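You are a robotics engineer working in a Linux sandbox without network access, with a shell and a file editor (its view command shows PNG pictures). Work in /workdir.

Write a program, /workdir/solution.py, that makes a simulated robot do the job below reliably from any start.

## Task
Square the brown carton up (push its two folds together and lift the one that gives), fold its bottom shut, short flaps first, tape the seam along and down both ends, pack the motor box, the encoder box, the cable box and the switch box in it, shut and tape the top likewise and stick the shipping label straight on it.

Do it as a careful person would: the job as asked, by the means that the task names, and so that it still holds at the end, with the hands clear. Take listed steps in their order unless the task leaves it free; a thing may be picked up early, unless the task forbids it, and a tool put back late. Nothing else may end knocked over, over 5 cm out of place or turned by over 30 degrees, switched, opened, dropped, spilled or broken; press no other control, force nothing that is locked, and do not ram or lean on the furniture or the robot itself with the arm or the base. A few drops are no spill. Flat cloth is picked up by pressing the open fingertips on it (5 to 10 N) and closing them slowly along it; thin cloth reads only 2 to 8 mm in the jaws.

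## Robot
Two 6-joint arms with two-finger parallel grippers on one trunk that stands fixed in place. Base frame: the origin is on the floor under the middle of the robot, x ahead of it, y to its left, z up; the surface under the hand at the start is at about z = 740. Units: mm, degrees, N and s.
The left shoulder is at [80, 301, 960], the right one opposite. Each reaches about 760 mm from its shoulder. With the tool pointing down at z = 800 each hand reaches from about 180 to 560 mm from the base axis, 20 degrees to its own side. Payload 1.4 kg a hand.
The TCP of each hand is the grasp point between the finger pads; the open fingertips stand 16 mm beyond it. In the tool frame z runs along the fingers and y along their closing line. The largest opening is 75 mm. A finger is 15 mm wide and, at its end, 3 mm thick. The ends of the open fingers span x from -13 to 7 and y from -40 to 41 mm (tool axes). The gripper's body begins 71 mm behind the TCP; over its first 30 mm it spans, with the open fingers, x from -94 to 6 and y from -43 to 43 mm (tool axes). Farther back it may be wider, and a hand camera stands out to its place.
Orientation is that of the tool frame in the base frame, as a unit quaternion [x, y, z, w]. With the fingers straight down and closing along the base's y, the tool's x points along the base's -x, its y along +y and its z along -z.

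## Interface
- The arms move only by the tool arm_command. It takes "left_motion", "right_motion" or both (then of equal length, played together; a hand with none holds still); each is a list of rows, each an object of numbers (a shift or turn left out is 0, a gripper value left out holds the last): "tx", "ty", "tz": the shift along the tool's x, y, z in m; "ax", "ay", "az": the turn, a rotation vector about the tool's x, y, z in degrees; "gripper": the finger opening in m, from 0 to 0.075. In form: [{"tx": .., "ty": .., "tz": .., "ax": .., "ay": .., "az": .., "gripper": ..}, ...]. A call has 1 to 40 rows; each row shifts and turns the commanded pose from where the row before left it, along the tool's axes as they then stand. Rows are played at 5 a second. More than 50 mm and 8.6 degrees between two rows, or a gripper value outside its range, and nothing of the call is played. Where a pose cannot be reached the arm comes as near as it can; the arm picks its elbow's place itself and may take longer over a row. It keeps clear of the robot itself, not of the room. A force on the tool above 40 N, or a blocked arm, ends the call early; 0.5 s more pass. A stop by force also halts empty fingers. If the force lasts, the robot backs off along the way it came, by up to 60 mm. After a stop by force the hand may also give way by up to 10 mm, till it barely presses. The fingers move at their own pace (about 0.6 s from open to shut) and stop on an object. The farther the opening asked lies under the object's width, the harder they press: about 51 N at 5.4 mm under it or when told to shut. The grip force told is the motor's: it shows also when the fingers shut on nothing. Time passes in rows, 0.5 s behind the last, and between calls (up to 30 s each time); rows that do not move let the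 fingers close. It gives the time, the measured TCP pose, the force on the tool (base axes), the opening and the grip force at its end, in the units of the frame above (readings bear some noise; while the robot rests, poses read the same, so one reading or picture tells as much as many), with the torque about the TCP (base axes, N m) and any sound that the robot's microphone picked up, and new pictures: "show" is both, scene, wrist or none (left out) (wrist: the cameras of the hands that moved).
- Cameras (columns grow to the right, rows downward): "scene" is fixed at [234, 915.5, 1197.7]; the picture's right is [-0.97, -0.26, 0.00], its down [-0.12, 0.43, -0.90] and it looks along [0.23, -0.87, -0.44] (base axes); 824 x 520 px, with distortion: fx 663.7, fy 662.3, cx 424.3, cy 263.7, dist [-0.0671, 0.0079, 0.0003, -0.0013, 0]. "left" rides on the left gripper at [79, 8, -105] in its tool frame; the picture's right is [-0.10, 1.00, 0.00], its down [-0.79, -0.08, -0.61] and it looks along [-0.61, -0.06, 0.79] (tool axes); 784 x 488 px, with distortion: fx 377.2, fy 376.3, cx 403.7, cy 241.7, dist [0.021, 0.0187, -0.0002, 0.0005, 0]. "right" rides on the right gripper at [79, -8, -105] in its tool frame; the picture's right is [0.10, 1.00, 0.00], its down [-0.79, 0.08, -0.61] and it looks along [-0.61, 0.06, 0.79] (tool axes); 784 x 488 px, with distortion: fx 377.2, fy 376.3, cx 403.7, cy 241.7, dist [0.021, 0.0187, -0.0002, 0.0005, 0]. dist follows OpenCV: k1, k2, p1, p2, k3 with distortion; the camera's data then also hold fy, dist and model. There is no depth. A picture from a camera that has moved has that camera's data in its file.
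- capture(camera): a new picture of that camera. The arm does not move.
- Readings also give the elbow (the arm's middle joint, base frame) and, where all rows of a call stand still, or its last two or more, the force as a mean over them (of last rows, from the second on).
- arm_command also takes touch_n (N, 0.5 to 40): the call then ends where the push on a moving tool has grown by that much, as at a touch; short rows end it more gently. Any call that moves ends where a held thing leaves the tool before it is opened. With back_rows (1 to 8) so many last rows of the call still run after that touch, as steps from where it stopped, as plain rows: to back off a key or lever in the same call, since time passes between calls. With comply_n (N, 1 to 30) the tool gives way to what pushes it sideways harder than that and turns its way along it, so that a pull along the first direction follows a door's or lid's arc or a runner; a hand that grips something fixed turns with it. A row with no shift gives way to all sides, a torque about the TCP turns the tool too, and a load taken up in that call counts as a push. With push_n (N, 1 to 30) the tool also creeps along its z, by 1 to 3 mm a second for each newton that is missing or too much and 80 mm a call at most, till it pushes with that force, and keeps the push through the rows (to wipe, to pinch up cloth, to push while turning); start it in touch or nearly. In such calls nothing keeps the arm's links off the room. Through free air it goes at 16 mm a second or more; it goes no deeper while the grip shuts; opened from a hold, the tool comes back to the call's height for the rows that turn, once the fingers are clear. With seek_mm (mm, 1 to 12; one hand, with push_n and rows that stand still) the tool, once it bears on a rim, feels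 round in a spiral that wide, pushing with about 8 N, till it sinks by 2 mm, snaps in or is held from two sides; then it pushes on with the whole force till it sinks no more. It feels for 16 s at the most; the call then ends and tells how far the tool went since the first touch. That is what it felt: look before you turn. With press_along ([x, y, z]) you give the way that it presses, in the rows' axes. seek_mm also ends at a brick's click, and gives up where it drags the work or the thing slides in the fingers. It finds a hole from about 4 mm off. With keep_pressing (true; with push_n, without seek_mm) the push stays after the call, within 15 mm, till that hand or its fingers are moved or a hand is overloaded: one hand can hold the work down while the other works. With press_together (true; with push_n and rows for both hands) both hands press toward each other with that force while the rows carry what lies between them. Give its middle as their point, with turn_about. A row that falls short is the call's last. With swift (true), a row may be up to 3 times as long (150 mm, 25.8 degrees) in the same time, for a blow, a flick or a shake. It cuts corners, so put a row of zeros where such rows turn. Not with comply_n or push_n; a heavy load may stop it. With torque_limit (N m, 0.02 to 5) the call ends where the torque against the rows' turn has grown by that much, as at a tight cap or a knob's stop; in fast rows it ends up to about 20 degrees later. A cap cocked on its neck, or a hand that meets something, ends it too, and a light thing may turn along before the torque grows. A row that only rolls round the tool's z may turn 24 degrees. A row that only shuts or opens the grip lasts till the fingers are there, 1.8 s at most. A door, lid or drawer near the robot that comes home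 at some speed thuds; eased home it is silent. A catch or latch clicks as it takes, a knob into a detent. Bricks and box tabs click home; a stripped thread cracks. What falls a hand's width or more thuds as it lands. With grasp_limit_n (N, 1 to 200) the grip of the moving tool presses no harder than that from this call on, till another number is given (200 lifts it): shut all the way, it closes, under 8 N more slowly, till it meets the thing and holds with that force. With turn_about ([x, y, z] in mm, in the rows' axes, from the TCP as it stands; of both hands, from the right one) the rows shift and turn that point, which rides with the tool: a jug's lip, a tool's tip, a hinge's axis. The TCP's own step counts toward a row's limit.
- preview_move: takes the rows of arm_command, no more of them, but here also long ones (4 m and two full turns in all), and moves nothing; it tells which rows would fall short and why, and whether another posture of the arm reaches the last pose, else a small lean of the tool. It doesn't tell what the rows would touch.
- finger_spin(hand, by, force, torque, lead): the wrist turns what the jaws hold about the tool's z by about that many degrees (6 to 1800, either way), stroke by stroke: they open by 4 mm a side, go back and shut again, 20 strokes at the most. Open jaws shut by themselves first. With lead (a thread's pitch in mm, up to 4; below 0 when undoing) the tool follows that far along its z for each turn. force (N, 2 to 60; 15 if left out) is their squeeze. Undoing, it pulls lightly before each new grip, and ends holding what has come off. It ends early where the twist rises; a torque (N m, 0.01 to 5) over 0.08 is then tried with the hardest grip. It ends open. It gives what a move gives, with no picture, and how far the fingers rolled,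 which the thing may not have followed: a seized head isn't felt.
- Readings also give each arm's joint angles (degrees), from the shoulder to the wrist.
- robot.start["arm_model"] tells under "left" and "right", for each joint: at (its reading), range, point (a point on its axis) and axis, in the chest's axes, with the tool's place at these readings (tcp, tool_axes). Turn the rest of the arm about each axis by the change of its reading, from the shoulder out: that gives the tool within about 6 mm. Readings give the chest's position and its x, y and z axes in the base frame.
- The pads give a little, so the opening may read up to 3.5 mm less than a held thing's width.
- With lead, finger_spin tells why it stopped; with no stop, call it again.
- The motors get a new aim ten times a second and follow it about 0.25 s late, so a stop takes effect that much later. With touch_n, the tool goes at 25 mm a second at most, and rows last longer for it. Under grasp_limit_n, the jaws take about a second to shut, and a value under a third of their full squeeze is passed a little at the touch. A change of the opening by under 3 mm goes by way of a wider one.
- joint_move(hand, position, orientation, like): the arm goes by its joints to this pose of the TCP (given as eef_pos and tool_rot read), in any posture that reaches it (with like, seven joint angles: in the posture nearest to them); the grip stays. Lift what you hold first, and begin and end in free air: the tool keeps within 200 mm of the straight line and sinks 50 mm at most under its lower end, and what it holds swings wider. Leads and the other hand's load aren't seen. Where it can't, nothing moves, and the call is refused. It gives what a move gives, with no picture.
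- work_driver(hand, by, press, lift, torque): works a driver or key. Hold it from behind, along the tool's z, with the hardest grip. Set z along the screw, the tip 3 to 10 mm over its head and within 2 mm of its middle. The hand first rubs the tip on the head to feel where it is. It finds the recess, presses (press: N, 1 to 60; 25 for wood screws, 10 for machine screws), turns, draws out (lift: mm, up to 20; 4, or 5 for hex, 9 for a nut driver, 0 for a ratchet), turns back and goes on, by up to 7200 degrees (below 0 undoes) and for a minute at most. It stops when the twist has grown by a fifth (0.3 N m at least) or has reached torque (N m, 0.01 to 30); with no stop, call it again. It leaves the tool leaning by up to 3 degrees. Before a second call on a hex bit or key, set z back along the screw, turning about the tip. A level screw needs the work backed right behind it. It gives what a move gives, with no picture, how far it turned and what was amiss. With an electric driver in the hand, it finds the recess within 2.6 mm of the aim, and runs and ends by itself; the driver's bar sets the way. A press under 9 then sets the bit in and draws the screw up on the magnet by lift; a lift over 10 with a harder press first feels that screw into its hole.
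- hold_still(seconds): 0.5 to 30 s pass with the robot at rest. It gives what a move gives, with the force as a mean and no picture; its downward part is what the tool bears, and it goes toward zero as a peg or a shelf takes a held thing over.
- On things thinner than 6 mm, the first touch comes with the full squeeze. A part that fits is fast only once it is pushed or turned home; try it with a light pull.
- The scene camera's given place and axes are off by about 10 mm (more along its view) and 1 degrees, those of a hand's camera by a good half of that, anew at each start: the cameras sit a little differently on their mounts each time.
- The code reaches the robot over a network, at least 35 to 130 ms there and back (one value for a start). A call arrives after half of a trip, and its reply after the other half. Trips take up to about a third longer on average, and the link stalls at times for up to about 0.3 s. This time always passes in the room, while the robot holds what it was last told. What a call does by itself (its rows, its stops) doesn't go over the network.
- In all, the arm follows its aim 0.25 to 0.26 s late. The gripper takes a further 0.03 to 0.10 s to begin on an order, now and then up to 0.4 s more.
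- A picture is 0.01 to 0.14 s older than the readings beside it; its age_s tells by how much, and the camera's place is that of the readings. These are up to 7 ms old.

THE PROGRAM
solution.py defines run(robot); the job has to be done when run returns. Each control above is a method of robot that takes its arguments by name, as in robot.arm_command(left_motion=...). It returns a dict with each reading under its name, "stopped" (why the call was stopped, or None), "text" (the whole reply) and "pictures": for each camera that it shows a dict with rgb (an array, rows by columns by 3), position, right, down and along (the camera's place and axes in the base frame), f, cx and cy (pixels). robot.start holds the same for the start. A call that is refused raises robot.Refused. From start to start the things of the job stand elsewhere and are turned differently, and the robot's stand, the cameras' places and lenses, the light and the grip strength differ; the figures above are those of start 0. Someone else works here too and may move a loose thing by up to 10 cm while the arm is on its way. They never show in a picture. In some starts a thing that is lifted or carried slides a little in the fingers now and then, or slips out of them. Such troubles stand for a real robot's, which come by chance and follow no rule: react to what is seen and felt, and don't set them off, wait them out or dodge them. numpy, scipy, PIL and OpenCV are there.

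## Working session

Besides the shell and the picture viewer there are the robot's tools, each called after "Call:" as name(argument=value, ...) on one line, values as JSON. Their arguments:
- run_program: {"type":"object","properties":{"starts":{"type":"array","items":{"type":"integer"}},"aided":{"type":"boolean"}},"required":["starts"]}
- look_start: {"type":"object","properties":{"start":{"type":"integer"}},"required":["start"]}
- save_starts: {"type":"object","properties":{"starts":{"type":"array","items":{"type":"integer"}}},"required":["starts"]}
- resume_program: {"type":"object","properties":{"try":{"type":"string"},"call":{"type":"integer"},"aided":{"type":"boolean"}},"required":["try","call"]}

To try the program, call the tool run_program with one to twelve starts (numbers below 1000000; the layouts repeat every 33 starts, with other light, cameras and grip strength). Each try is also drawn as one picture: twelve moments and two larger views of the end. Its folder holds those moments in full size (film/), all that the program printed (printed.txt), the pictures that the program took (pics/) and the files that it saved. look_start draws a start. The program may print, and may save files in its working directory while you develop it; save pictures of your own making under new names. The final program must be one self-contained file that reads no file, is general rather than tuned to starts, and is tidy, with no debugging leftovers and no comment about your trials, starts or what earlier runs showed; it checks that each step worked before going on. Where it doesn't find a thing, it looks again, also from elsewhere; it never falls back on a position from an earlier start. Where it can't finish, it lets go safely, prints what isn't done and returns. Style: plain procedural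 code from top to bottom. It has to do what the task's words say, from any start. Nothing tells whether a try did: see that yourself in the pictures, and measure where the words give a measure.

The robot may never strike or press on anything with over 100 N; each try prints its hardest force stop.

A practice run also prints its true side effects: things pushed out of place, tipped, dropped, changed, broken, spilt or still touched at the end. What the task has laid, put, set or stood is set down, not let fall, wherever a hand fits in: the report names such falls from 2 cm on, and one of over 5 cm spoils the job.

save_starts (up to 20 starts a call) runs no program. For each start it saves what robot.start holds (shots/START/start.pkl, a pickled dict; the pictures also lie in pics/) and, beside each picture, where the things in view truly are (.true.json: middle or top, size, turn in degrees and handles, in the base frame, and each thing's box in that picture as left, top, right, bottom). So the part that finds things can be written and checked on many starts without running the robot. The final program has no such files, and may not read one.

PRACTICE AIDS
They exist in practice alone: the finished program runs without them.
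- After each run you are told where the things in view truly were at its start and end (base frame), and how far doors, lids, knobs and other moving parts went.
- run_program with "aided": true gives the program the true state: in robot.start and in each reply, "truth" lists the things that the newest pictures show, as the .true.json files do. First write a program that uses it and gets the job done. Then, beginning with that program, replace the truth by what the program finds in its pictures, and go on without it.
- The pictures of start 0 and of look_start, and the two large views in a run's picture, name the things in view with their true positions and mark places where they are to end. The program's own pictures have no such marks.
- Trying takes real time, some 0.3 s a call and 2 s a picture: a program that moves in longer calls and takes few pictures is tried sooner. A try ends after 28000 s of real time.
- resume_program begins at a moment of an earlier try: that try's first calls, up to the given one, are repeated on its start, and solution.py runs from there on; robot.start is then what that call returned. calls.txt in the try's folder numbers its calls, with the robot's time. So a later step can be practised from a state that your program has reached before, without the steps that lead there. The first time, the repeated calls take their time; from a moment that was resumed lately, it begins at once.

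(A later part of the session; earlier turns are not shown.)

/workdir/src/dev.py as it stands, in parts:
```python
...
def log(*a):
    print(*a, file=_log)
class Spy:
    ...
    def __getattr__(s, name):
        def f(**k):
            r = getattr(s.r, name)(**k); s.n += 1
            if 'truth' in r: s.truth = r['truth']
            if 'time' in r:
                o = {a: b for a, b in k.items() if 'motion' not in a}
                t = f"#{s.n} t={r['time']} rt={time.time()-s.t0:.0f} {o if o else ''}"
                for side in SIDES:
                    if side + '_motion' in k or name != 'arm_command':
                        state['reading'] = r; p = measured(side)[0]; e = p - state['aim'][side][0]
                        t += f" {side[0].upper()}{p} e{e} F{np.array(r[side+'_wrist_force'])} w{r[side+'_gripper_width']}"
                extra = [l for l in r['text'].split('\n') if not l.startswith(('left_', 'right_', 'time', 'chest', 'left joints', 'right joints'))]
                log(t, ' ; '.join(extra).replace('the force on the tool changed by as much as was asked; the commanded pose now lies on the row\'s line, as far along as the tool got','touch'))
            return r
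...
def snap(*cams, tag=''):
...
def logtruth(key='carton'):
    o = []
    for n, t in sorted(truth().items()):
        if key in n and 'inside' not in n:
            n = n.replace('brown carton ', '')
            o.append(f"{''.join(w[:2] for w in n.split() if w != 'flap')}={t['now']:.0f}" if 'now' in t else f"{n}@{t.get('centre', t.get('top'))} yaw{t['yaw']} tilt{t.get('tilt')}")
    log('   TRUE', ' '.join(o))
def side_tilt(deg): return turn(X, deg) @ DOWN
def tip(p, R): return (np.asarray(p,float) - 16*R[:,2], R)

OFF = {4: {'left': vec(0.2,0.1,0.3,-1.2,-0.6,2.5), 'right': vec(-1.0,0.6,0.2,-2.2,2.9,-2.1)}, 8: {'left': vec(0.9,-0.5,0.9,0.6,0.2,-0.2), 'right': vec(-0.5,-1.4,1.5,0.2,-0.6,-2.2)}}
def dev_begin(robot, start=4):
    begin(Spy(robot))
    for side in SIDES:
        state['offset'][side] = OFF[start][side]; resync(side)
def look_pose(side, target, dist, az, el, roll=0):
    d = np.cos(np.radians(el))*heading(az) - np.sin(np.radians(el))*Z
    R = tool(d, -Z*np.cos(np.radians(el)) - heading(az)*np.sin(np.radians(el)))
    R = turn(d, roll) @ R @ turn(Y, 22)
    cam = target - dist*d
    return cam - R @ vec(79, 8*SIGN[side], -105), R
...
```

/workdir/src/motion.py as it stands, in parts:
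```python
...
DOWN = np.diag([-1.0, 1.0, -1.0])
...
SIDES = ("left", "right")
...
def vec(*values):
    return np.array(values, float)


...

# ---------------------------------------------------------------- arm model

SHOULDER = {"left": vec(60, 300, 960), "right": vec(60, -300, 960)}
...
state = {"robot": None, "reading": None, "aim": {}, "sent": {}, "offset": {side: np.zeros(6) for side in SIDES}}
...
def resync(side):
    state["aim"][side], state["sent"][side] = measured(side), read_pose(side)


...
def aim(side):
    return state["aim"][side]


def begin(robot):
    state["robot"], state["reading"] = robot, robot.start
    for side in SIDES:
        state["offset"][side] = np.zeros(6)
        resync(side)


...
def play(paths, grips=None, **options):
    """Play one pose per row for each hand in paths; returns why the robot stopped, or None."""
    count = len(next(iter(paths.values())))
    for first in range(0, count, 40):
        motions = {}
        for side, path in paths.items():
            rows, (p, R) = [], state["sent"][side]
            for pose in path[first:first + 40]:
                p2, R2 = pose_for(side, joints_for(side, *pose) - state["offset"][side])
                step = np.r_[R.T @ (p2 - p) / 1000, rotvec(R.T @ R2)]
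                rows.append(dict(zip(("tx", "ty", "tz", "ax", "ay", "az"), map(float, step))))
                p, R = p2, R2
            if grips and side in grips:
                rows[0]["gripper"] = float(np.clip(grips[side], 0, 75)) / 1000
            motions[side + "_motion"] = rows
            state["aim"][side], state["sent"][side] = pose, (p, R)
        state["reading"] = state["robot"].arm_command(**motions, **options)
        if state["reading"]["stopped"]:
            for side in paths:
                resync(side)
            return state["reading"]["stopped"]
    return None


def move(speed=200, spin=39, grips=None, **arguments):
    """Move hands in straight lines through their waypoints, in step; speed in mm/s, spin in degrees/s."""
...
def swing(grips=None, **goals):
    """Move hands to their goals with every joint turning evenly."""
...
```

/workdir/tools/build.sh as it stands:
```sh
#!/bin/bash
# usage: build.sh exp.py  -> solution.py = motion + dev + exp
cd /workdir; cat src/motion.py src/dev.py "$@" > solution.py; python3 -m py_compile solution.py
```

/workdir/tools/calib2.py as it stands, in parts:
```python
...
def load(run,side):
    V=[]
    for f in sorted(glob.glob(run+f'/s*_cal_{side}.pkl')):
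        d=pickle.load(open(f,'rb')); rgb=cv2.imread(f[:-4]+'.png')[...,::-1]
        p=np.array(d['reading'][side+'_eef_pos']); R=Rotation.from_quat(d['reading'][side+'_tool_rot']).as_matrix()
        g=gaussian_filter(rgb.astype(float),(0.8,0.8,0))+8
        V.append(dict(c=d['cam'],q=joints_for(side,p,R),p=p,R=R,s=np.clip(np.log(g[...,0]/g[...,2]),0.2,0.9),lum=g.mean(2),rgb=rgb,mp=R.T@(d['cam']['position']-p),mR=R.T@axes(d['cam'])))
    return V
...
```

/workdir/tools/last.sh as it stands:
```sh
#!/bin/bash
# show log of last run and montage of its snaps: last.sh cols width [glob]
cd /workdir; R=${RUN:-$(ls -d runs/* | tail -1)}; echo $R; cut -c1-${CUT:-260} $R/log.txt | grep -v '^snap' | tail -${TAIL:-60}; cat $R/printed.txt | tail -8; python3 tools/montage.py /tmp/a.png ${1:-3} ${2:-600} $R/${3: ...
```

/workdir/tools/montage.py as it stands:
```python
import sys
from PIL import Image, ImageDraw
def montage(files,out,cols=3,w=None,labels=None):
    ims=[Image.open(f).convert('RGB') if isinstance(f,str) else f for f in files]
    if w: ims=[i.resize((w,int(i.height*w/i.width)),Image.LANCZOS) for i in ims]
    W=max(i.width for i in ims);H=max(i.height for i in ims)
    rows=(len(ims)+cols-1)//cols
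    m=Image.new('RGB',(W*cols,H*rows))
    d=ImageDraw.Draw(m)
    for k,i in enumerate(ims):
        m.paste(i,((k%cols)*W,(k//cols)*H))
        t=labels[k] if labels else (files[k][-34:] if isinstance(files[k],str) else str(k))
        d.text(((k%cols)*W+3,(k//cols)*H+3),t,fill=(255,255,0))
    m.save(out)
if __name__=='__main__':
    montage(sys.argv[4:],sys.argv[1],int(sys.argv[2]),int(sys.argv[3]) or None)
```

View /workdir/start0/pics/000_scene.png

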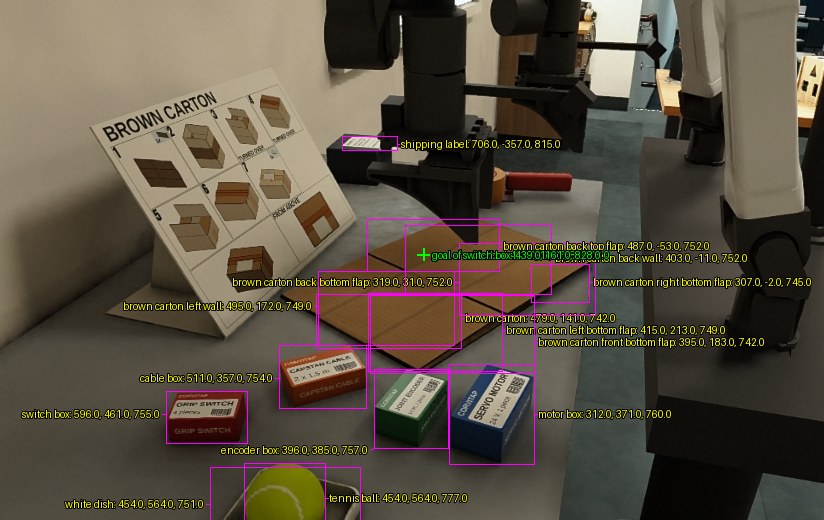

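```bash
cd /workdir; tools/last.sh 3 560; python3 -c "
import json
for t in json.load(open('shots/4/pics/000_scene.true.json')): print({k:v for k,v in t.items() if k!='box'})" 2>&1 | cut -c1-330
```

```text
runs/008_start4
46.71372817834502 22.09671174508317
#1 t=3.1 rt=4  L[427.4 249.2 846.1] e[-2.6  1.2  2.2] F[-4.5 -0.5  0.7] w0.0 R[ 430.1 -206.7  846.8] e[0.1 1.6 1.1] F[-0.7  0.4  1.1] w59.9 
#2 t=4.3 rt=5  L[429.2 247.8 766.8] e[-0.8  1.8  2.9] F[0.2 0.1 1. ] w0.0 R[ 430.6 -208.   766.5] e[0.6 0.3 0.8] F[-2.6  0.7  2.4] w59.9 
#3 t=5.5 rt=7  L[428.2 247.1 753.3] e[-1.8  1.1  2.5] F[-1.4 -0.6  0. ] w0.0 R[ 430.6 -207.4  755.7] e[0.6 1.  3.1] F[0.4 0.1 4.9] w59.9 
#4 t=6.9 rt=10  L[430.1 234.3 752.7] e[ 0.1  4.3 -0.1] F[ 2.3  1.4 -0.9] w0.0 R[ 430.7 -190.3  755.8] e[ 0.7 -4.9  0.2] F[-1.2 -1.4  0. ] w59.9 
   TRUE brown carton@[430.0, 106.0, 742.0] yaw-90.0 tilt0 babo=0 bawa=178 frbo=0 lebo=0 leto=0 lewa=2 ribo=-0 rito=-0 riwa=2
#8 t=8.2 rt=16  R[ 428.1 -181.5  794.4] e[-1.9 -1.9 -5.3] F[ 0.4  0.7 -0.8] w59.9 
   TRUE brown carton@[430.0, 106.0, 742.0] yaw-90.0 tilt0 babo=0 bawa=178 frbo=0 lebo=0 leto=0 lewa=2 ribo=-0 rito=-0 riwa=2
#10 t=9.7 rt=19  R[ 428.9 -158.5  847.1] e[-1.1 -2.9 -4. ] F[-1.9 -1.6 -1.4] w59.9 
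   TRUE brown carton@[430.0, 106.0, 742.0] yaw-90.0 tilt0 babo=0 bato=0 bawa=178 frbo=0 lebo=0 leto=0 lewa=2 ribo=-0 rito=-0 riwa=2
#12 t=11.4 rt=23  R[ 430.3 -107.6  888.6] e[ 0.3 -1.3 -1.7] F[-2.6 -0.7 -0.8] w59.9 
   TRUE brown carton@[430.0, 106.0, 742.0] yaw-90.0 tilt0 babo=0 bawa=178 frbo=0 lebo=0 leto=0 lewa=2 ribo=-0 rito=-0 riwa=2
#14 t=13.3 rt=28  R[431.2 -44.5 903.6] e[  1.2 -17.2   2.9] F[-3.8 -2.3 -1.1] w59.9 right hand out of reach, approached as far as the arm can: row 6 (row 6: joint 6 at its end (1 is at the shoulder); short by 16.0 mm and 1.0 degrees)
   TRUE brown carton@[430.0, 106.0, 742.0] yaw-90.0 tilt0 babo=0 bato=0 bawa=178 frbo=0 lebo=0 leto=0 lewa=2 ribo=-0 rito=-0 riwa=2
#16 t=14.2 rt=30  R[430.5 -39.4 902.7] e[  0.5 -56.    7.8] F[-1.2 -1.4  0. ] w59.9 right hand out of reach, approached as far as the arm can: row 1 (row 1: joint 6 at its end (1 is at the shoulder); short by 9.0 mm and 1.0 degrees)
   TRUE brown carton@[430.0, 106.0, 742.0] yaw-90.0 tilt0 babo=0 bato=0 bawa=178 frbo=0 lebo=0 leto=0 lewa=2 ribo=-0 rito=-0 riwa=2
#18 t=16.6 rt=34  R[ 432.9 -161.5  894.1] e[  2.9 -55.1   3.7] F[-4.7 -1.  -0.8] w59.9 
   TRUE brown carton@[430.0, 106.0, 742.0] yaw-90.0 tilt0 babo=0 bato=0 bawa=178 frbo=0 lebo=0 leto=0 lewa=2 ribo=-0 rito=-0 riwa=2
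Traceback (most recent call last):
  File "<string>", line 3, in <module>
    for t in json.load(open('shots/4/pics/000_scene.true.json')): print({k:v for k,v in t.items() if k!='box'})
                                                                                        ^^^^^^^
AttributeError: 'str' object has no attribute 'items'
```

View /tmp/a.png

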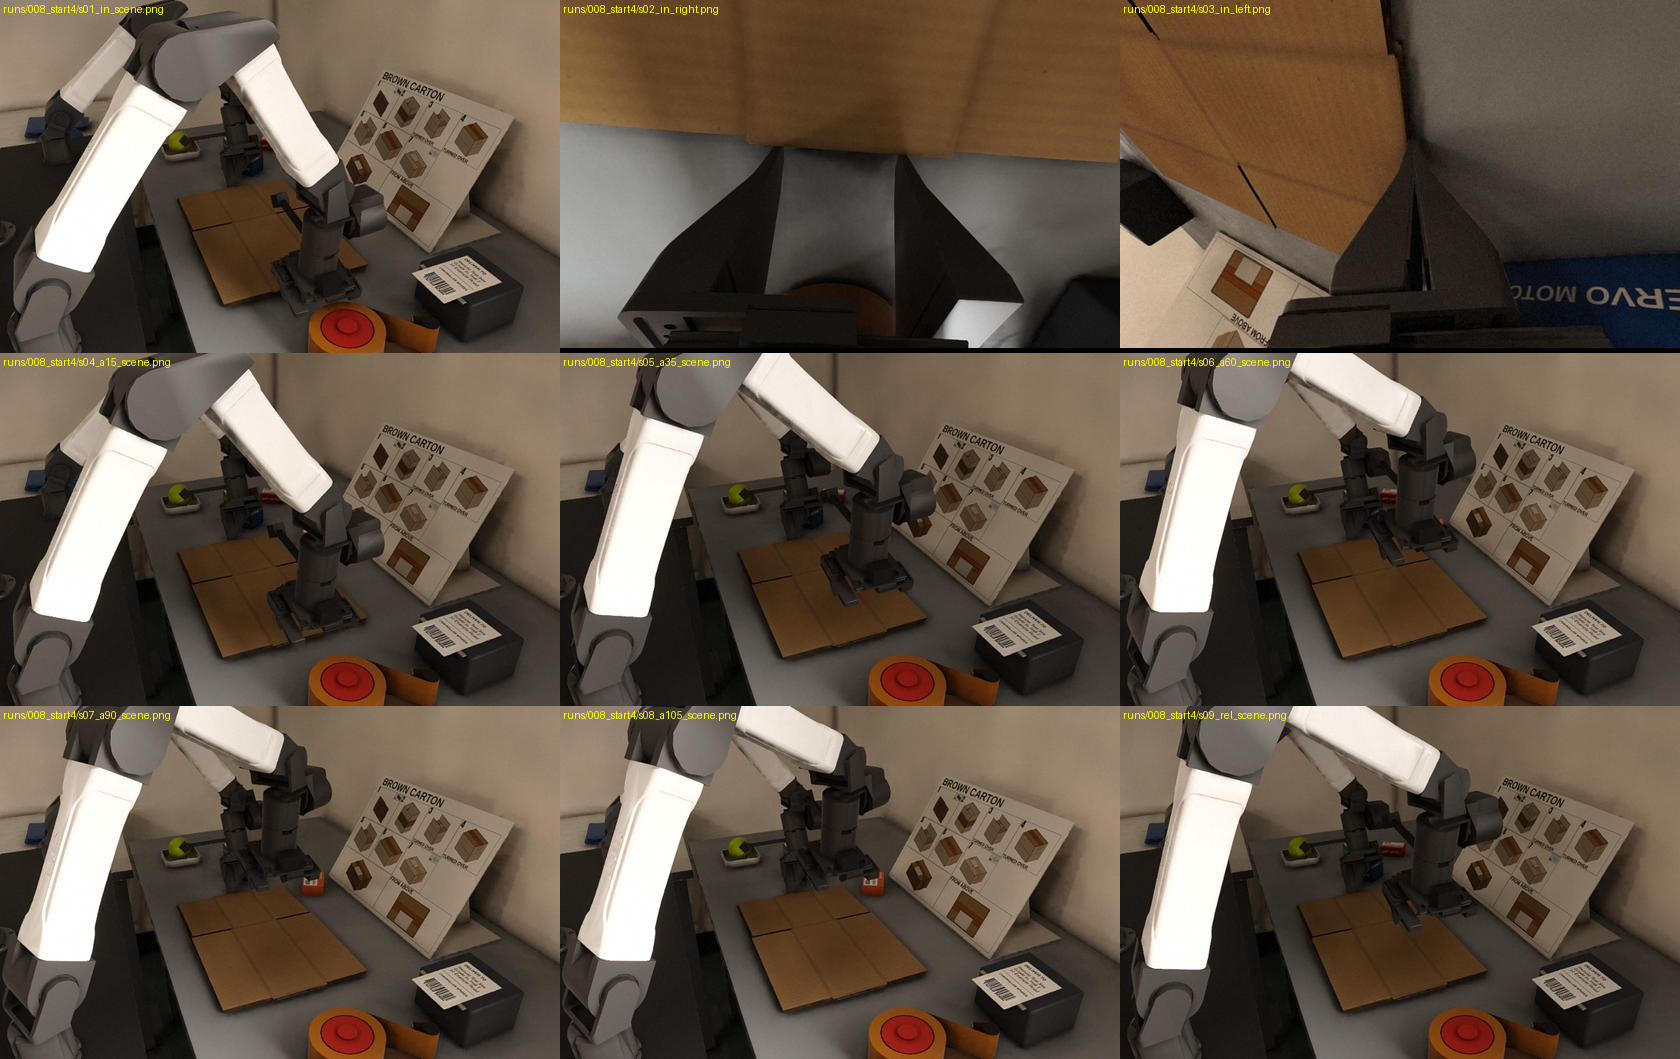

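```bash
cd /workdir; python3 - <<'E'
import re
s=open('src/motion.py').read()
s=s.replace('''        if state["reading"]["stopped"]:
            for side in paths:
                resync(side)
            return state["reading"]["stopped"]
''','''        why = state["reading"]["stopped"] or ("out of reach" if "out of reach" in state["reading"]["text"] else None)
        if why:
            for side in paths:
                resync(side)
            return why
''')
s=s.replace('''# ---------------------------------------------------------------- arm model
''','''def at(point, R, local):
    """The tool pose that puts a point given in the tool frame on a point of the room."""
    return np.asarray(point, float) - R @ np.asarray(local, float), R


# ---------------------------------------------------------------- arm model
''')
open('src/motion.py','w').write(s)
E
cat > exp/e5.py <<'E'
def run(robot):
    dev_begin(robot)
    RL, RR = side_tilt(-30), side_tilt(20)
    x = 430; FT=(-3,-37.5,16)
    swing(left=tip((x,240,830),RL), right=at((x,-200,830),RR,FT), grips={'left':0,'right':75})
    move(left=tip((x,238,750),RL), right=at((x,-200,750),RR,FT))
    move(left=tip((x,238,737),RL), right=at((x,-200,737),RR,FT), speed=30)
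    move(left=tip((x,218,738),RL), right=at((x,-172,739),RR,FT), speed=30)
    snap('scene','right',tag='in'); logtruth()
    def P(th):
        t=np.radians(th); k=np.clip((th-10)/50,0,1)
        return at((x,-15-170*np.cos(t)+13*(1-k)-0*k, 740+170*np.sin(t)-15*k),RR,FT)
    last=0
    for th in (15,35,60,90):
        move(right=[P(a) for a in range(last+5,th+1,5)], speed=80); last=th
        snap('scene',tag=f'a{th}'); logtruth()
    move(right=[P(a) for a in range(85,39,-5)], speed=80)
    snap('scene',tag='rel'); logtruth()
    move(right=[P(a) for a in range(45,91,5)], speed=80)
    RL=side_tilt(-50)
    move(left=tip((x,224,745),RL))
    move(right=[P(a) for a in range(95,111,5)], speed=80)
    snap('scene',tag='110'); logtruth()
    move(right=[P(a) for a in range(105,59,-5)], speed=80)
    snap('scene',tag='rel'); logtruth()
    state['robot'].hold_still(seconds=10)
    snap('scene',tag='rel'); logtruth()
E
tools/build.sh exp/e5.py
```

```text
(no output)
```

Call:
run_program(starts=[4], aided=true)

```text
start 4: the program ran to its end; ended at 34 s after 24 calls; force stops 0; side effects: spares carton right is still touched; spares carton left is still touched; spares motor is still touched; picture: runs/009_start4/film.png
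truly, at the start (base frame, mm): brown carton middle [430.0, 105.0, 742.0], turned -90.0 degrees; motor box middle [492.0, 329.0, 760.0], turned -51.0 degrees; brown carton inside top [385.0, 105.0, 828.0], turned -90.0 degrees; encoder box middle [512.0, 459.0, 757.0], turned -89.0 degrees; cable box middle [634.0, 184.0, 754.0], turned -118.0 degrees; switch box middle [625.0, 440.0, 755.0], turned 146.0 degrees; shipping label middle [625.0, -335.0, 815.0], turned -90.0 degrees; tennis ball middle [360.0, 500.0, 777.0], turned -90.0 degrees; brown carton back bottom flap middle [336.0, -65.0, 752.0], turned to 0.0 degrees (shut 90.0, open 0.0); brown carton right bottom flap middle [340.0, -100.0, 745.0], turned to -0.0 degrees (shut 90.0, open 0.0); white dish middle [360.0, 500.0, 751.0], turned -90.0 degrees; brown carton back wall middle [430.0, -65.0, 752.0], turned to 178.0 degrees (shut 90.0, open 0.0); brown carton front bottom flap middle [336.0, 105.0, 742.0], turned to 0.0 degrees (shut 90.0, open 0.0); brown carton right wall middle [430.0, -100.0, 745.0], turned to 2.0 degrees (shut 90.0, open 0.0); blue shorts middle [26.0, 643.0, 766.0], its own corners (two of the hem, then the upper outer ends) [[76.0, 628.0, 741.0], [-6.0, 598.0, 741.0], [-17.0, 655.0, 761.0], [-9.0, 674.0, 741.0]], the middle of its top edge [-56.0, 623.0, 759.0], 28% lying open; brown carton left bottom flap middle [340.0, 140.0, 749.0], turned to 0.0 degrees (shut 90.0, open 0.0)
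truly, at the end (base frame, mm): brown carton middle [438.0, 111.0, 744.0], turned -92.0 degrees; motor box middle [510.0, 350.0, 760.0], turned -50.0 degrees; encoder box middle [512.0, 459.0, 757.0], turned -89.0 degrees; cable box middle [634.0, 184.0, 754.0], turned -118.0 degrees; switch box middle [625.0, 440.0, 755.0], turned 146.0 degrees; shipping label middle [625.0, -335.0, 815.0], turned -90.0 degrees; brown carton left wall middle [441.0, 186.0, 821.0], turned to 57.6 degrees (shut 90.0, open 0.0); brown carton right wall middle [431.0, -57.0, 813.0], turned to 57.6 degrees (shut 90.0, open 0.0); brown carton back wall middle [434.0, 17.0, 890.0], turned to 122.4 degrees (shut 90.0, open 0.0); brown carton right bottom flap middle [342.0, -54.0, 813.0], turned to -0.0 degrees (shut 90.0, open 0.0); brown carton back bottom flap middle [340.0, 21.0, 890.0], turned to 0.0 degrees (shut 90.0, open 0.0); brown carton left bottom flap middle [351.0, 189.0, 821.0], turned to 0.0 degrees (shut 90.0, open 0.0); brown carton left top flap middle [531.0, 182.0, 821.0], turned to 0.0 degrees (shut 90.0, open 0.0); brown carton right top flap middle [521.0, -61.0, 813.0], turned to -0.0 degrees (shut 90.0, open 0.0); brown carton back top flap middle [528.0, 14.0, 890.0], turned to 0.0 degrees (shut 90.0, open 0.0); brown carton front bottom flap middle [344.0, 115.0, 745.0], turned to 1.2 degrees (shut 90.0, open 0.0)
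truly, parts that move: brown carton back bottom flap turns from 90 (shut) to 0 (open) degrees: 0 at the start, 0 to 0 on the way, 0 at the end; brown carton right bottom flap turns from 90 (shut) to 0 (open) degrees: -0 at the start, -0 to -0 on the way, -0 at the end; brown carton back wall turns from 90 (shut) to 0 (open) degrees: 178 at the start, 76 to 178 on the way, 122.4 at the end; brown carton front bottom flap turns from 90 (shut) to 0 (open) degrees: 0 at the start, 0 to 1.2 on the way, 1.2 at the end; brown carton right wall turns from 90 (shut) to 0 (open) degrees: 2 at the start, 2 to 104 on the way, 57.6 at the end; brown carton left bottom flap turns from 90 (shut) to 0 (open) degrees: 0 at the start, 0 to 0 on the way, 0 at the end; brown carton left wall turns from 90 (shut) to 0 (open) degrees: 2 at the start, 2 to 104 on the way, 57.6 at the end; brown carton right top flap turns from 90 (shut) to 0 (open) degrees: -0 at the start, -0 to -0 on the way, -0 at the end
```

```bash
cd /workdir; tools/last.sh 4 450
```

```text
runs/009_start4
#1 t=2.8 rt=2  L[429.6 250.3 845.4] e[-0.4  2.3  1.6] F[ 0.4 -0.4  0.3] w0.0 R[ 427.1 -168.8  861.1] e[0.1 1.4 3.2] F[3.3 0.8 0.5] w75.1 
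#2 t=4.0 rt=3  L[430.2 247.6 766.9] e[0.2 1.6 3. ] F[-1.5  0.4  1.4] w0.0 R[ 427.6 -168.4  780.2] e[0.6 1.9 2.3] F[-0.5 -0.1  0.7] w75.1 
#3 t=5.2 rt=3  L[428.8 246.8 753.5] e[-1.2  0.8  2.6] F[-0.9  0.   0.2] w0.0 R[ 427.5 -169.2  768.4] e[0.5 1.1 3.5] F[-1.2 -0.1  1.3] w75.1 
#4 t=6.7 rt=6  L[430.  233.2 752.3] e[-0.   7.2  0.4] F[1.4 3.2 0.7] w0.0 R[ 426.4 -150.1  765.9] e[-0.6 -7.9 -0.9] F[-0.3 -1.2  1. ] w75.1 
   TRUE brown carton@[430.0, 105.0, 742.0] yaw-90.0 tilt0 babo=0 bato=0 bawa=178 lebo=0 leto=0 lewa=2 ribo=-0 rito=-0 riwa=2
#7 t=8.0 rt=9  R[ 424.6 -148.4  802. ] e[ -2.4 -10.7  -8.4] F[ 0.2 -2.6 -2. ] w75.1 
   TRUE brown carton@[429.0, 105.0, 752.0] yaw-90.0 tilt5 babo=0 bato=0 bawa=178 lebo=0 leto=0 lewa=2 ribo=-0 rito=-0 riwa=2
#9 t=9.5 rt=12  R[ 424.4 -139.4  849.4] e[ -2.6 -21.4  -8.5] F[ 1.6 -3.7 -2.5] w75.1 
   TRUE brown carton@[429.0, 108.0, 766.0] yaw-90.0 tilt12 babo=0 bato=0 bawa=178 lebo=0 leto=0 lewa=2 ribo=-0 rito=-0 riwa=2
#11 t=11.1 rt=15  R[ 424.  -121.   896.1] e[ -3.  -50.8  -4. ] F[ -2.5 -11.2   1.6] w75.1 
   TRUE brown carton@[428.0, 112.0, 781.0] yaw-91.0 tilt19 babo=0 bato=0 bawa=178 lebo=0 leto=0 lewa=2 ribo=-0 rito=-0 riwa=2
#13 t=12.9 rt=18  R[416.8 -90.9 928. ] e[ -10.2 -105.6    5.1] F[ -7.2 -20.8   3.5] w75.1 
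   TRUE brown carton@[426.0, 123.0, 793.0] yaw-92.0 tilt25 babo=0 bato=0 bawa=178 lebo=0 leto=0 lewa=2 ribo=-0 rito=-0 riwa=2
#15 t=15.6 rt=22  R[ 424.2 -128.5  862. ] e[ -2.8 -18.3  -6.1] F[ 0.7 -3.5  0.8] w75.1 
   TRUE brown carton@[428.0, 116.0, 770.0] yaw-91.0 tilt14 babo=0 bato=0 bawa=178 lebo=0 leto=0 lewa=2 ribo=-0 rito=-0 riwa=2
#17 t=18.2 rt=26  R[417.5 -90.8 926.2] e[  -9.5 -105.6    3.3] F[ -5.  -21.4   5. ] w75.1 
#18 t=19.4 rt=27  L[449.  272.5 751.5] e[19.  36.2 -3.8] F[-4.2  8.1  4.8] w0.0 
#19 t=20.7 rt=28  R[420.4  57.2 904.9] e[ -6.6 -15.7  -7.7] F[-0.1 -0.4  1.2] w75.1 
   TRUE brown carton@[436.0, 120.0, 747.0] yaw-94.0 tilt2 babo=-0 bato=-0 bawa=76 frbo=1 lebo=0 leto=0 lewa=104 ribo=-0 rito=-0 riwa=104
#21 t=23.4 rt=33  R[426.1 -71.3 897.2] e[-0.9 -1.1 -2.9] F[2.5 0.3 1.3] w75.1 
   TRUE brown carton@[438.0, 112.0, 745.0] yaw-92.0 tilt1 babo=-0 bato=-0 bawa=122 frbo=1 lebo=0 leto=0 lewa=58 ribo=-0 rito=-0 riwa=58
#23 t=34.0 rt=44 {'seconds': 10} L[440.1 244.7 757.8] e[10.1  8.5  2.5] F[-0.3  0.8  2.6] w0.0 R[426.1 -71.3 897.2] e[-0.9 -1.1 -2.9] F[ 1.3  0.8 -0.2] w75.1 
   TRUE brown carton@[438.0, 111.0, 744.0] yaw-92.0 tilt1 babo=0 bato=0 bawa=122 frbo=1 lebo=0 leto=0 lewa=58 ribo=-0 rito=-0 riwa=58
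```

View /tmp/a.png

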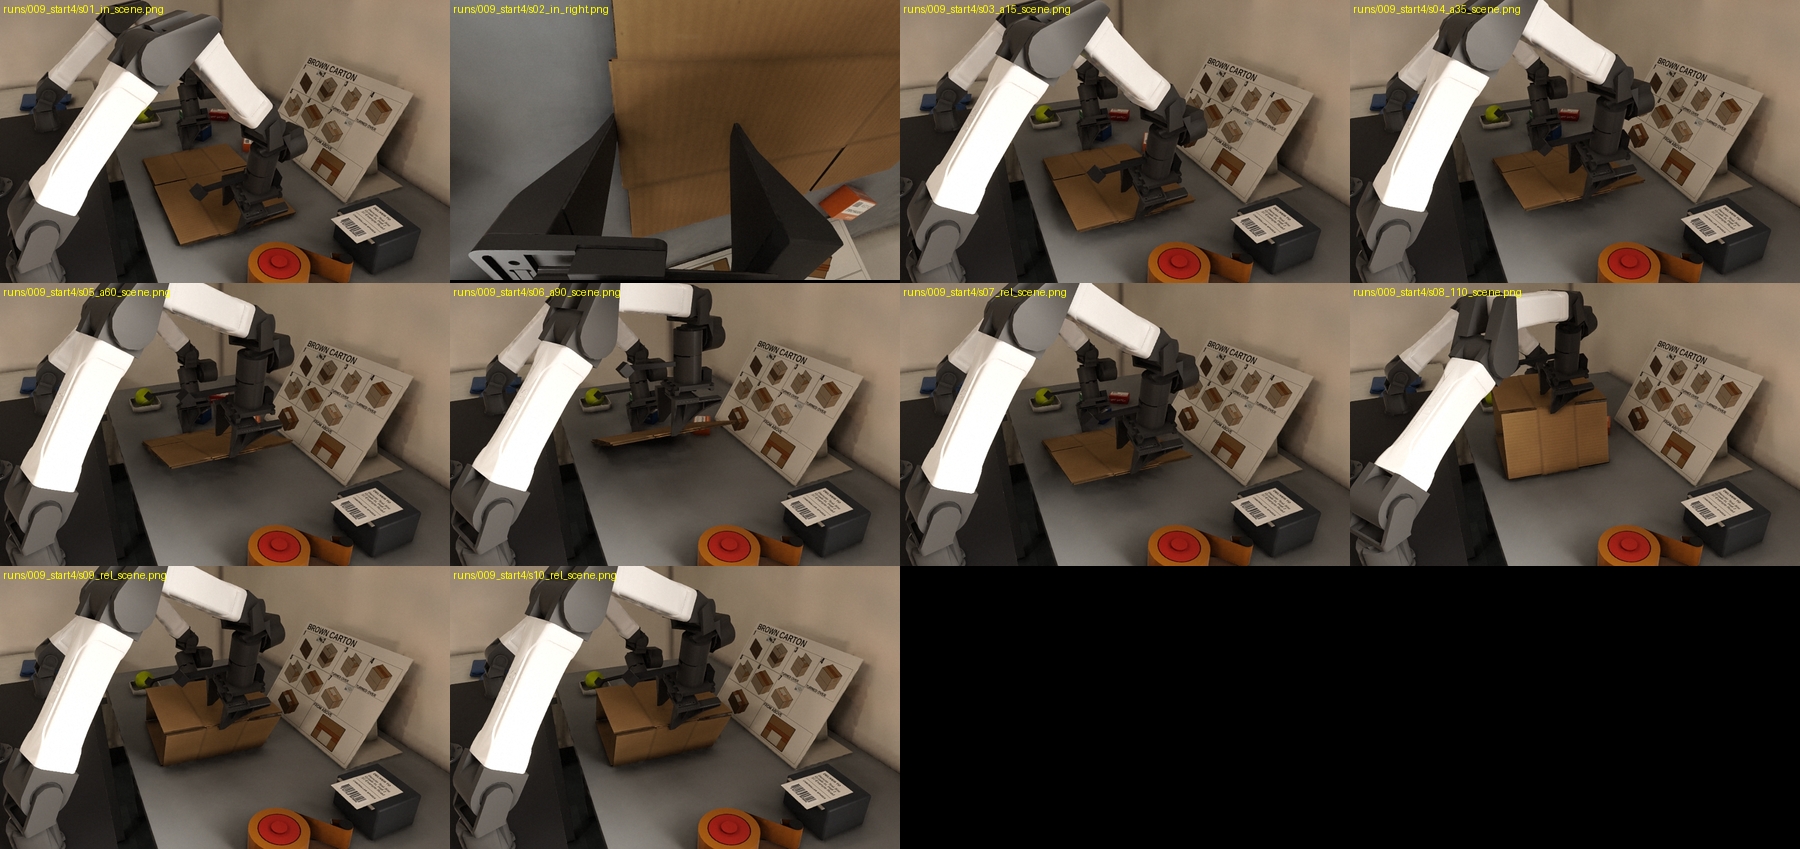

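```bash
cd /workdir; cat runs/009_start4/calls.txt | head -30; ls runs/009_start4 | head -50 | tr '\n' ' '
```

```text
1 2.8 s arm_command
2 4.0 s arm_command
3 5.2 s arm_command
4 6.7 s arm_command
5 6.8 s capture
6 6.8 s capture
7 8.0 s arm_command
8 8.1 s capture
9 9.5 s arm_command
10 9.5 s capture
11 11.1 s arm_command
12 11.2 s capture
13 12.9 s arm_command
14 13.0 s capture
15 15.6 s arm_command
16 15.6 s capture
17 18.2 s arm_command
18 19.4 s arm_command
19 20.7 s arm_command
20 20.8 s capture
21 23.4 s arm_command
22 23.4 s capture
23 34.0 s hold_still
24 34.0 s capture
calls.txt film film.png log.txt pics printed.txt s01_in_scene.pkl s01_in_scene.png s02_in_right.pkl s02_in_right.png s03_a15_scene.pkl s03_a15_scene.png s04_a35_scene.pkl s04_a35_scene.png s05_a60_scene.pkl s05_a60_scene.png s06_a90_scene.pkl s06_a90_scene.png s07_rel_scene.pkl s07_rel_scene.png s08_110_scene.pkl s08_110_scene.png s09_rel_scene.pkl s09_rel_scene.png s10_rel_scene.pkl s10_rel_scene.png solution.py 
```

```bash
cd /workdir; python3 - <<'E'
s=open('src/dev.py').read()
s=s.replace('''            if 'time' in r:
''','''            if 'time' in r:
                keep = {a: b for a, b in state.items() if a not in ('robot', 'reading')}
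                why = r.get('stopped') or 'out of reach' in r['text']
                with open('states.pkl', 'ab') as fh:
                    pickle.dump((s.n, r['time'], r['left_eef_pos'], r['right_eef_pos'], keep, [x for x in SIDES if why and x + '_motion' in k]), fh)
''')
s=s.replace('''def look_pose(''','''def dev_resume(robot):
    """restore the state of the try that is being resumed"""
    import glob
    begin(Spy(robot)); r = robot.start
    for f in sorted(glob.glob('/workdir/runs/*/states.pkl'), reverse=True):
        with open(f, 'rb') as fh:
            while True:
                try: n, t, lp, rp, keep, lost = pickle.load(fh)
                except EOFError: break
                if abs(t - r['time']) < 0.25 and np.abs(np.r_[lp, rp] - np.r_[r['left_eef_pos'], r['right_eef_pos']]).max() < 1.0:
                    state.update(keep); state['robot'].n = n
                    for side in lost: resync(side)
                    log('resumed', f, n); return True
    log('NO STATE FOUND', r['time'], r['left_eef_pos'], r['right_eef_pos'])
    for side in SIDES:
        state['offset'][side] = OFF[4][side]; resync(side)
def look_pose(''')
open('src/dev.py','w').write(s)
E
cat > exp/e6.py <<'E'
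def run(robot):
    dev_resume(robot)
    RL, RR = side_tilt(-45), side_tilt(20)
    x = 435; FT=(-3,-37.5,16)
    def P(th, dz=0):
        t=np.radians(th); k=np.clip((th-10)/50,0,1)
        return at((x,-10-170*np.cos(t), 740+170*np.sin(t)-15*k+dz),RR,FT)
    move(right=[P(a) for a in range(55,9,-5)], speed=80)
    snap('scene',tag='rel'); logtruth()
    move(left=tip((x,232,742),RL))
    move(right=[P(a) for a in range(15,126,5)], speed=80)
    snap('scene',tag='125'); logtruth()
    move(right=[P(a) for a in range(120,19,-5)], speed=80)
    snap('scene',tag='rel'); logtruth()
E
tools/build.sh exp/e6.py
```

```text
(no output)
```

Call:
resume_program(try="009_start4", call=23, aided=true)

```text
start 4: the program ran to its end; ended at 47 s after 7 calls; force stops 0; side effects: spares motor is still touched; picture: runs/010_start4/film.png
truly, at the start (base frame, mm): brown carton middle [430.0, 105.0, 742.0], turned -90.0 degrees; motor box middle [492.0, 329.0, 760.0], turned -51.0 degrees; brown carton inside top [385.0, 105.0, 828.0], turned -90.0 degrees; encoder box middle [512.0, 459.0, 757.0], turned -89.0 degrees; cable box middle [634.0, 184.0, 754.0], turned -118.0 degrees; switch box middle [625.0, 440.0, 755.0], turned 146.0 degrees; shipping label middle [625.0, -335.0, 815.0], turned -90.0 degrees; tennis ball middle [360.0, 500.0, 777.0], turned -90.0 degrees; brown carton back bottom flap middle [336.0, -65.0, 752.0], turned to 0.0 degrees (shut 90.0, open 0.0); brown carton right bottom flap middle [340.0, -100.0, 745.0], turned to -0.0 degrees (shut 90.0, open 0.0); white dish middle [360.0, 500.0, 751.0], turned -90.0 degrees; brown carton back wall middle [430.0, -65.0, 752.0], turned to 178.0 degrees (shut 90.0, open 0.0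); brown carton front bottom flap middle [336.0, 105.0, 742.0], turned to 0.0 degrees (shut 90.0, open 0.0); brown carton right wall middle [430.0, -100.0, 745.0], turned to 2.0 degrees (shut 90.0, open 0.0); blue shorts middle [26.0, 643.0, 766.0], its own corners (two of the hem, then the upper outer ends) [[76.0, 628.0, 741.0], [-6.0, 598.0, 741.0], [-17.0, 655.0, 761.0], [-9.0, 674.0, 741.0]], the middle of its top edge [-56.0, 623.0, 759.0], 28% lying open; brown carton left bottom flap middle [340.0, 140.0, 749.0], turned to 0.0 degrees (shut 90.0, open 0.0)
truly, at the end (base frame, mm): brown carton middle [438.0, 112.0, 742.0], turned -92.0 degrees; motor box middle [509.0, 348.0, 760.0], turned -50.0 degrees; brown carton inside top [394.0, 113.0, 828.0], turned -92.0 degrees; encoder box middle [512.0, 459.0, 757.0], turned -89.0 degrees; cable box middle [634.0, 184.0, 754.0], turned -118.0 degrees; switch box middle [625.0, 440.0, 755.0], turned 146.0 degrees; shipping label middle [625.0, -335.0, 815.0], turned -90.0 degrees; brown carton right wall middle [432.0, -89.0, 771.0], turned to 19.9 degrees (shut 90.0, open 0.0); brown carton left wall middle [439.0, 152.0, 774.0], turned to 19.9 degrees (shut 90.0, open 0.0); brown carton back wall middle [434.0, -48.0, 803.0], turned to 160.1 degrees (shut 90.0, open 0.0); brown carton right bottom flap middle [343.0, -86.0, 771.0], turned to -0.0 degrees (shut 90.0, open 0.0); brown carton left bottom flap middle [350.0, 155.0, 774.0], turned to 0.0 degrees (shut 90.0, open 0.0); brown carton right top flap middle [522.0, -91.0, 771.0], turned to -0.0 degrees (shut 90.0, open 0.0); brown carton back bottom flap middle [340.0, -45.0, 803.0], turned to 0.0 degrees (shut 90.0, open 0.0); brown carton left top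 flap middle [529.0, 150.0, 774.0], turned to 0.0 degrees (shut 90.0, open 0.0); brown carton back top flap middle [527.0, -51.0, 803.0], turned to 0.0 degrees (shut 90.0, open 0.0)
truly, parts that move: brown carton back bottom flap turns from 90 (shut) to 0 (open) degrees: 0 at the start, 0 to 0 on the way, 0 at the end; brown carton right bottom flap turns from 90 (shut) to 0 (open) degrees: -0 at the start, -0 to -0 on the way, -0 at the end; brown carton back wall turns from 90 (shut) to 0 (open) degrees: 178 at the start, 76 to 178 on the way, 160.1 at the end; brown carton front bottom flap turns from 90 (shut) to 0 (open) degrees: 0 at the start, 0 to 1.1 on the way, 1.1 at the end; brown carton right wall turns from 90 (shut) to 0 (open) degrees: 2 at the start, 2 to 104 on the way, 19.9 at the end; brown carton left bottom flap turns from 90 (shut) to 0 (open) degrees: 0 at the start, 0 to 0 on the way, 0 at the end; brown carton left wall turns from 90 (shut) to 0 (open) degrees: 2 at the start, 2 to 104 on the way, 19.9 at the end; brown carton right top flap turns from 90 (shut) to 0 (open) degrees: -0 at the start, -0 to -0 on the way, -0 at the end
```

```bash
cd /workdir; tools/last.sh 3 550; cat $(ls -d runs/* | tail -1)/calls.txt | tail -12
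```

```text
runs/010_start4
NO STATE FOUND 34.0 [437.9, 243.0, 760.4] [418.9, -73.7, 899.8]
#1 t=36.6 rt=5  R[ 433.5 -144.8  802.4] e[1.5 2.9 5.1] F[-0.9  0.4  0.5] w75.1 
   TRUE brown carton@[438.0, 112.0, 742.0] yaw-92.0 tilt0 babo=0 bato=0 bawa=160 lebo=0 leto=0 lewa=20 ribo=-0 rito=-0 riwa=20
#3 t=37.4 rt=7  L[437.6 239.7 759.9] e[ 2.6 -3.6  6.6] F[-0.5  3.6  6.3] w0.0 
#4 t=42.6 rt=11  R[443.4 126.3 973.4] e[11.4  9.  81.3] F[ 0.3  0.4 -0.6] w75.1 
   TRUE brown carton@[438.0, 112.0, 742.0] yaw-92.0 tilt0 babo=0 bato=0 bawa=160 frbo=1 frto=0 lebo=0 leto=0 lewa=20
#6 t=47.4 rt=17  R[ 433.1 -136.9  828.3] e[1.1 3.1 5.3] F[-3.2 -0.8  1.9] w75.1 
   TRUE brown carton@[438.0, 112.0, 742.0] yaw-92.0 tilt0 babo=0 bato=0 bawa=160 lebo=0 leto=0 lewa=20 ribo=-0 rito=-0 riwa=20
19 20.7 s arm_command
20 20.8 s capture
21 23.4 s arm_command
22 23.4 s capture
23 34.0 s hold_still
24 36.6 s arm_command
25 36.6 s capture
26 37.4 s arm_command
27 42.6 s arm_command
28 42.6 s capture
29 47.4 s arm_command
30 47.5 s capture
```

View /tmp/a.png

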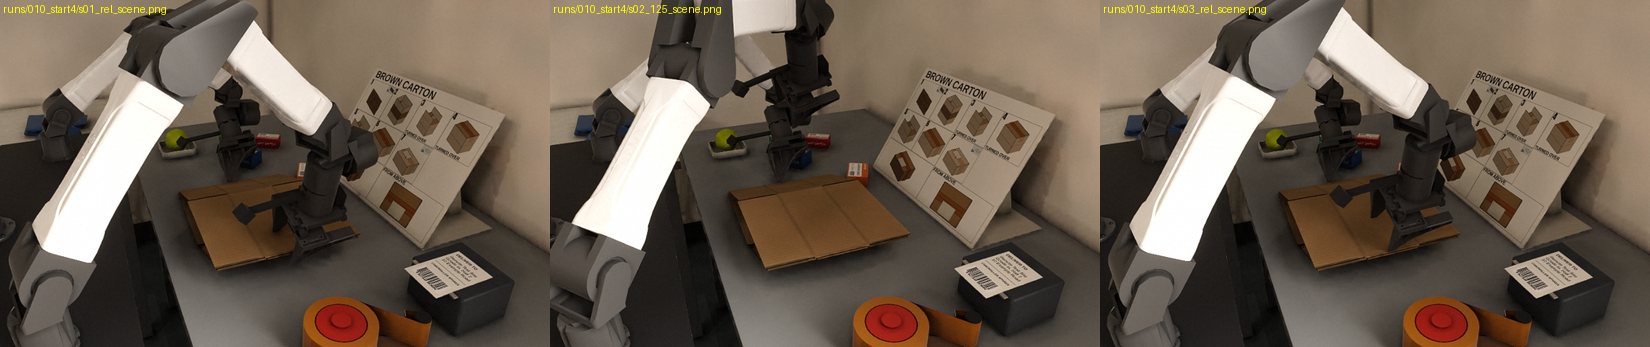

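```bash
cd /workdir; cat > exp/e6.py <<'E'
def run(robot):
    dev_resume(robot)
    RL, RR = side_tilt(-45), side_tilt(20)
    p,R=aim('right')
    move(right=[(p+vec(0,-30,10),R),(p+vec(0,-60,30),R),(p+vec(0,-100,60),R)], speed=60)
    snap('scene',tag='rel'); logtruth()
    state['robot'].hold_still(seconds=10)
    snap('scene',tag='rel'); logtruth()
    p,R=aim('left')
    move(left=(p+vec(0,10,100),R))
    state['robot'].hold_still(seconds=30)
    snap('scene',tag='rel'); logtruth()
E
tools/build.sh exp/e6.py
```

```text
(no output)
```

Call:
resume_program(try="009_start4", call=19, aided=true)

```text
start 4: the program ran to its end; ended at 66 s after 7 calls; force stops 0; side effects: none; picture: runs/011_start4/film.png
truly, at the start (base frame, mm): brown carton middle [430.0, 105.0, 742.0], turned -90.0 degrees; motor box middle [492.0, 329.0, 760.0], turned -51.0 degrees; brown carton inside top [385.0, 105.0, 828.0], turned -90.0 degrees; encoder box middle [512.0, 459.0, 757.0], turned -89.0 degrees; cable box middle [634.0, 184.0, 754.0], turned -118.0 degrees; switch box middle [625.0, 440.0, 755.0], turned 146.0 degrees; shipping label middle [625.0, -335.0, 815.0], turned -90.0 degrees; tennis ball middle [360.0, 500.0, 777.0], turned -90.0 degrees; brown carton back bottom flap middle [336.0, -65.0, 752.0], turned to 0.0 degrees (shut 90.0, open 0.0); brown carton right bottom flap middle [340.0, -100.0, 745.0], turned to -0.0 degrees (shut 90.0, open 0.0); white dish middle [360.0, 500.0, 751.0], turned -90.0 degrees; brown carton back wall middle [430.0, -65.0, 752.0], turned to 178.0 degrees (shut 90.0, open 0.0); brown carton front bottom flap middle [336.0, 105.0, 742.0], turned to 0.0 degrees (shut 90.0, open 0.0); brown carton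 right wall middle [430.0, -100.0, 745.0], turned to 2.0 degrees (shut 90.0, open 0.0); blue shorts middle [26.0, 643.0, 766.0], its own corners (two of the hem, then the upper outer ends) [[76.0, 628.0, 741.0], [-6.0, 598.0, 741.0], [-17.0, 655.0, 761.0], [-9.0, 674.0, 741.0]], the middle of its top edge [-56.0, 623.0, 759.0], 28% lying open; brown carton left bottom flap middle [340.0, 140.0, 749.0], turned to 0.0 degrees (shut 90.0, open 0.0)
truly, at the end (base frame, mm): brown carton middle [429.0, 109.0, 742.0], turned -95.0 degrees; motor box middle [509.0, 350.0, 760.0], turned -50.0 degrees; brown carton inside top [384.0, 113.0, 828.0], turned -95.0 degrees; encoder box middle [512.0, 459.0, 757.0], turned -89.0 degrees; cable box middle [634.0, 184.0, 754.0], turned -118.0 degrees; switch box middle [625.0, 440.0, 755.0], turned 146.0 degrees; shipping label middle [625.0, -335.0, 815.0], turned -90.0 degrees; brown carton left wall middle [434.0, 159.0, 793.0], turned to 33.8 degrees (shut 90.0, open 0.0); brown carton back wall middle [416.0, -32.0, 840.0], turned to 146.2 degrees (shut 90.0, open 0.0); brown carton left bottom flap middle [344.0, 167.0, 793.0], turned to 0.0 degrees (shut 90.0, open 0.0); brown carton left top flap middle [523.0, 151.0, 793.0], turned to 0.0 degrees (shut 90.0, open 0.0); brown carton back bottom flap middle [322.0, -23.0, 840.0], turned to -0.0 degrees (shut 90.0, open 0.0); brown carton back top flap middle [509.0, -41.0, 840.0], turned to 0.0 degrees (shut 90.0, open 0.0); brown carton right wall middle [411.0, -82.0, 789.0], turned to 33.8 degrees (shut 90.0, open 0.0); brown carton front bottom flap middle [335.0, 118.0, 743.0], turned to 1.2 degrees (shut 90.0, open 0.0); brown carton right bottom flap middle [321.0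, -74.0, 789.0], turned to -0.0 degrees (shut 90.0, open 0.0)
truly, parts that move: brown carton back bottom flap turns from 90 (shut) to 0 (open) degrees: 0 at the start, 0 to 0 on the way, -0 at the end; brown carton right bottom flap turns from 90 (shut) to 0 (open) degrees: -0 at the start, -0 to -0 on the way, -0 at the end; brown carton back wall turns from 90 (shut) to 0 (open) degrees: 178 at the start, 76.7 to 178 on the way, 146.2 at the end; brown carton front bottom flap turns from 90 (shut) to 0 (open) degrees: 0 at the start, 0 to 1.2 on the way, 1.2 at the end; brown carton right wall turns from 90 (shut) to 0 (open) degrees: 2 at the start, 2 to 103.3 on the way, 33.8 at the end; brown carton left bottom flap turns from 90 (shut) to 0 (open) degrees: 0 at the start, 0 to 0 on the way, 0 at the end; brown carton left wall turns from 90 (shut) to 0 (open) degrees: 2 at the start, 2 to 103.3 on the way, 33.8 at the end; brown carton right top flap turns from 90 (shut) to 0 (open) degrees: -0 at the start, -0 to -0 on the way, -0 at the end
```

```bash
cd /workdir; tools/last.sh 3 550
```

```text
runs/011_start4
NO STATE FOUND 20.7 [441.4, 250.2, 758.0] [413.6, 53.7, 908.5]
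#1 t=23.7 rt=3  R[426.  -32.  957.6] e[ 5.6 10.8 -7.3] F[-0.6 -0.2 -0.1] w75.1 
   TRUE brown carton@[429.0, 109.0, 742.0] yaw-95.0 tilt0 babo=-0 bato=0 bawa=142 frbo=1 frto=1 lebo=-0 leto=0 lewa=38 riwa=38
#3 t=34.4 rt=16 {'seconds': 10} L[439.7 242.5 759.3] e[-3.9 -9.3  4.2] F[-0.4  0.4  1.7] w0.0 R[426.  -31.9 958.3] e[ 5.6 10.8 -6.6] F[ 0.6 -0.6 -0.1] w75.1 
   TRUE brown carton@[429.0, 109.0, 742.0] yaw-95.0 tilt0 babo=-0 bato=0 bawa=146 frbo=1 frto=1 lebo=0 leto=0 lewa=34 riwa=34
#5 t=35.6 rt=20  L[434.2 253.6 850.1] e[-9.4 -8.2 -4.9] F[-1.6 -1.3 -0.9] w0.0 
#6 t=66.1 rt=49 {'seconds': 30} L[435.2 253.6 851.6] e[-8.5 -8.2 -3.5] F[-0.7  0.3 -0.3] w0.0 R[426.  -31.9 960.6] e[ 5.6 10.8 -4.3] F[1.3 0.4 0. ] w75.1 
   TRUE brown carton@[429.0, 109.0, 742.0] yaw-95.0 tilt0 babo=-0 bato=0 bawa=146 frbo=1 lebo=0 leto=0 lewa=34 ribo=-0 riwa=34
```

```bash
cd /workdir; cat > exp/e6.py <<'E'
def run(robot):
    dev_resume(robot)
    RR = side_tilt(20); x = 432; FT=(-3,-37.5,16)
    def P(th, dz=0):
        t=np.radians(th)
        return at((x,-8-170*np.cos(t), 740+170*np.sin(t)-15+dz),RR,FT)
    move(right=P(100,-18), speed=50)
    p,R=aim('left')
    move(left=[(p+vec(0,40,70),R),(vec(350,420,950),DOWN)])
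    snap('scene',tag='100'); logtruth()
    last=100
    for th in (120,135,150):
        move(right=[P(a,-18) for a in range(last+5,th+1,5)], speed=80); last=th
        snap('scene',tag=f'a{th}'); logtruth()
    move(right=[P(a,-18+(150-a)*1.0) for a in range(145,79,-5)], speed=80)
    snap('scene',tag='rel'); logtruth()
    p,R=aim('right')
    move(right=(p+vec(0,-100,20),R), speed=60)
    state['robot'].hold_still(seconds=10)
    snap('scene',tag='rel'); logtruth()
E
tools/build.sh exp/e6.py
```

```text
(no output)
```

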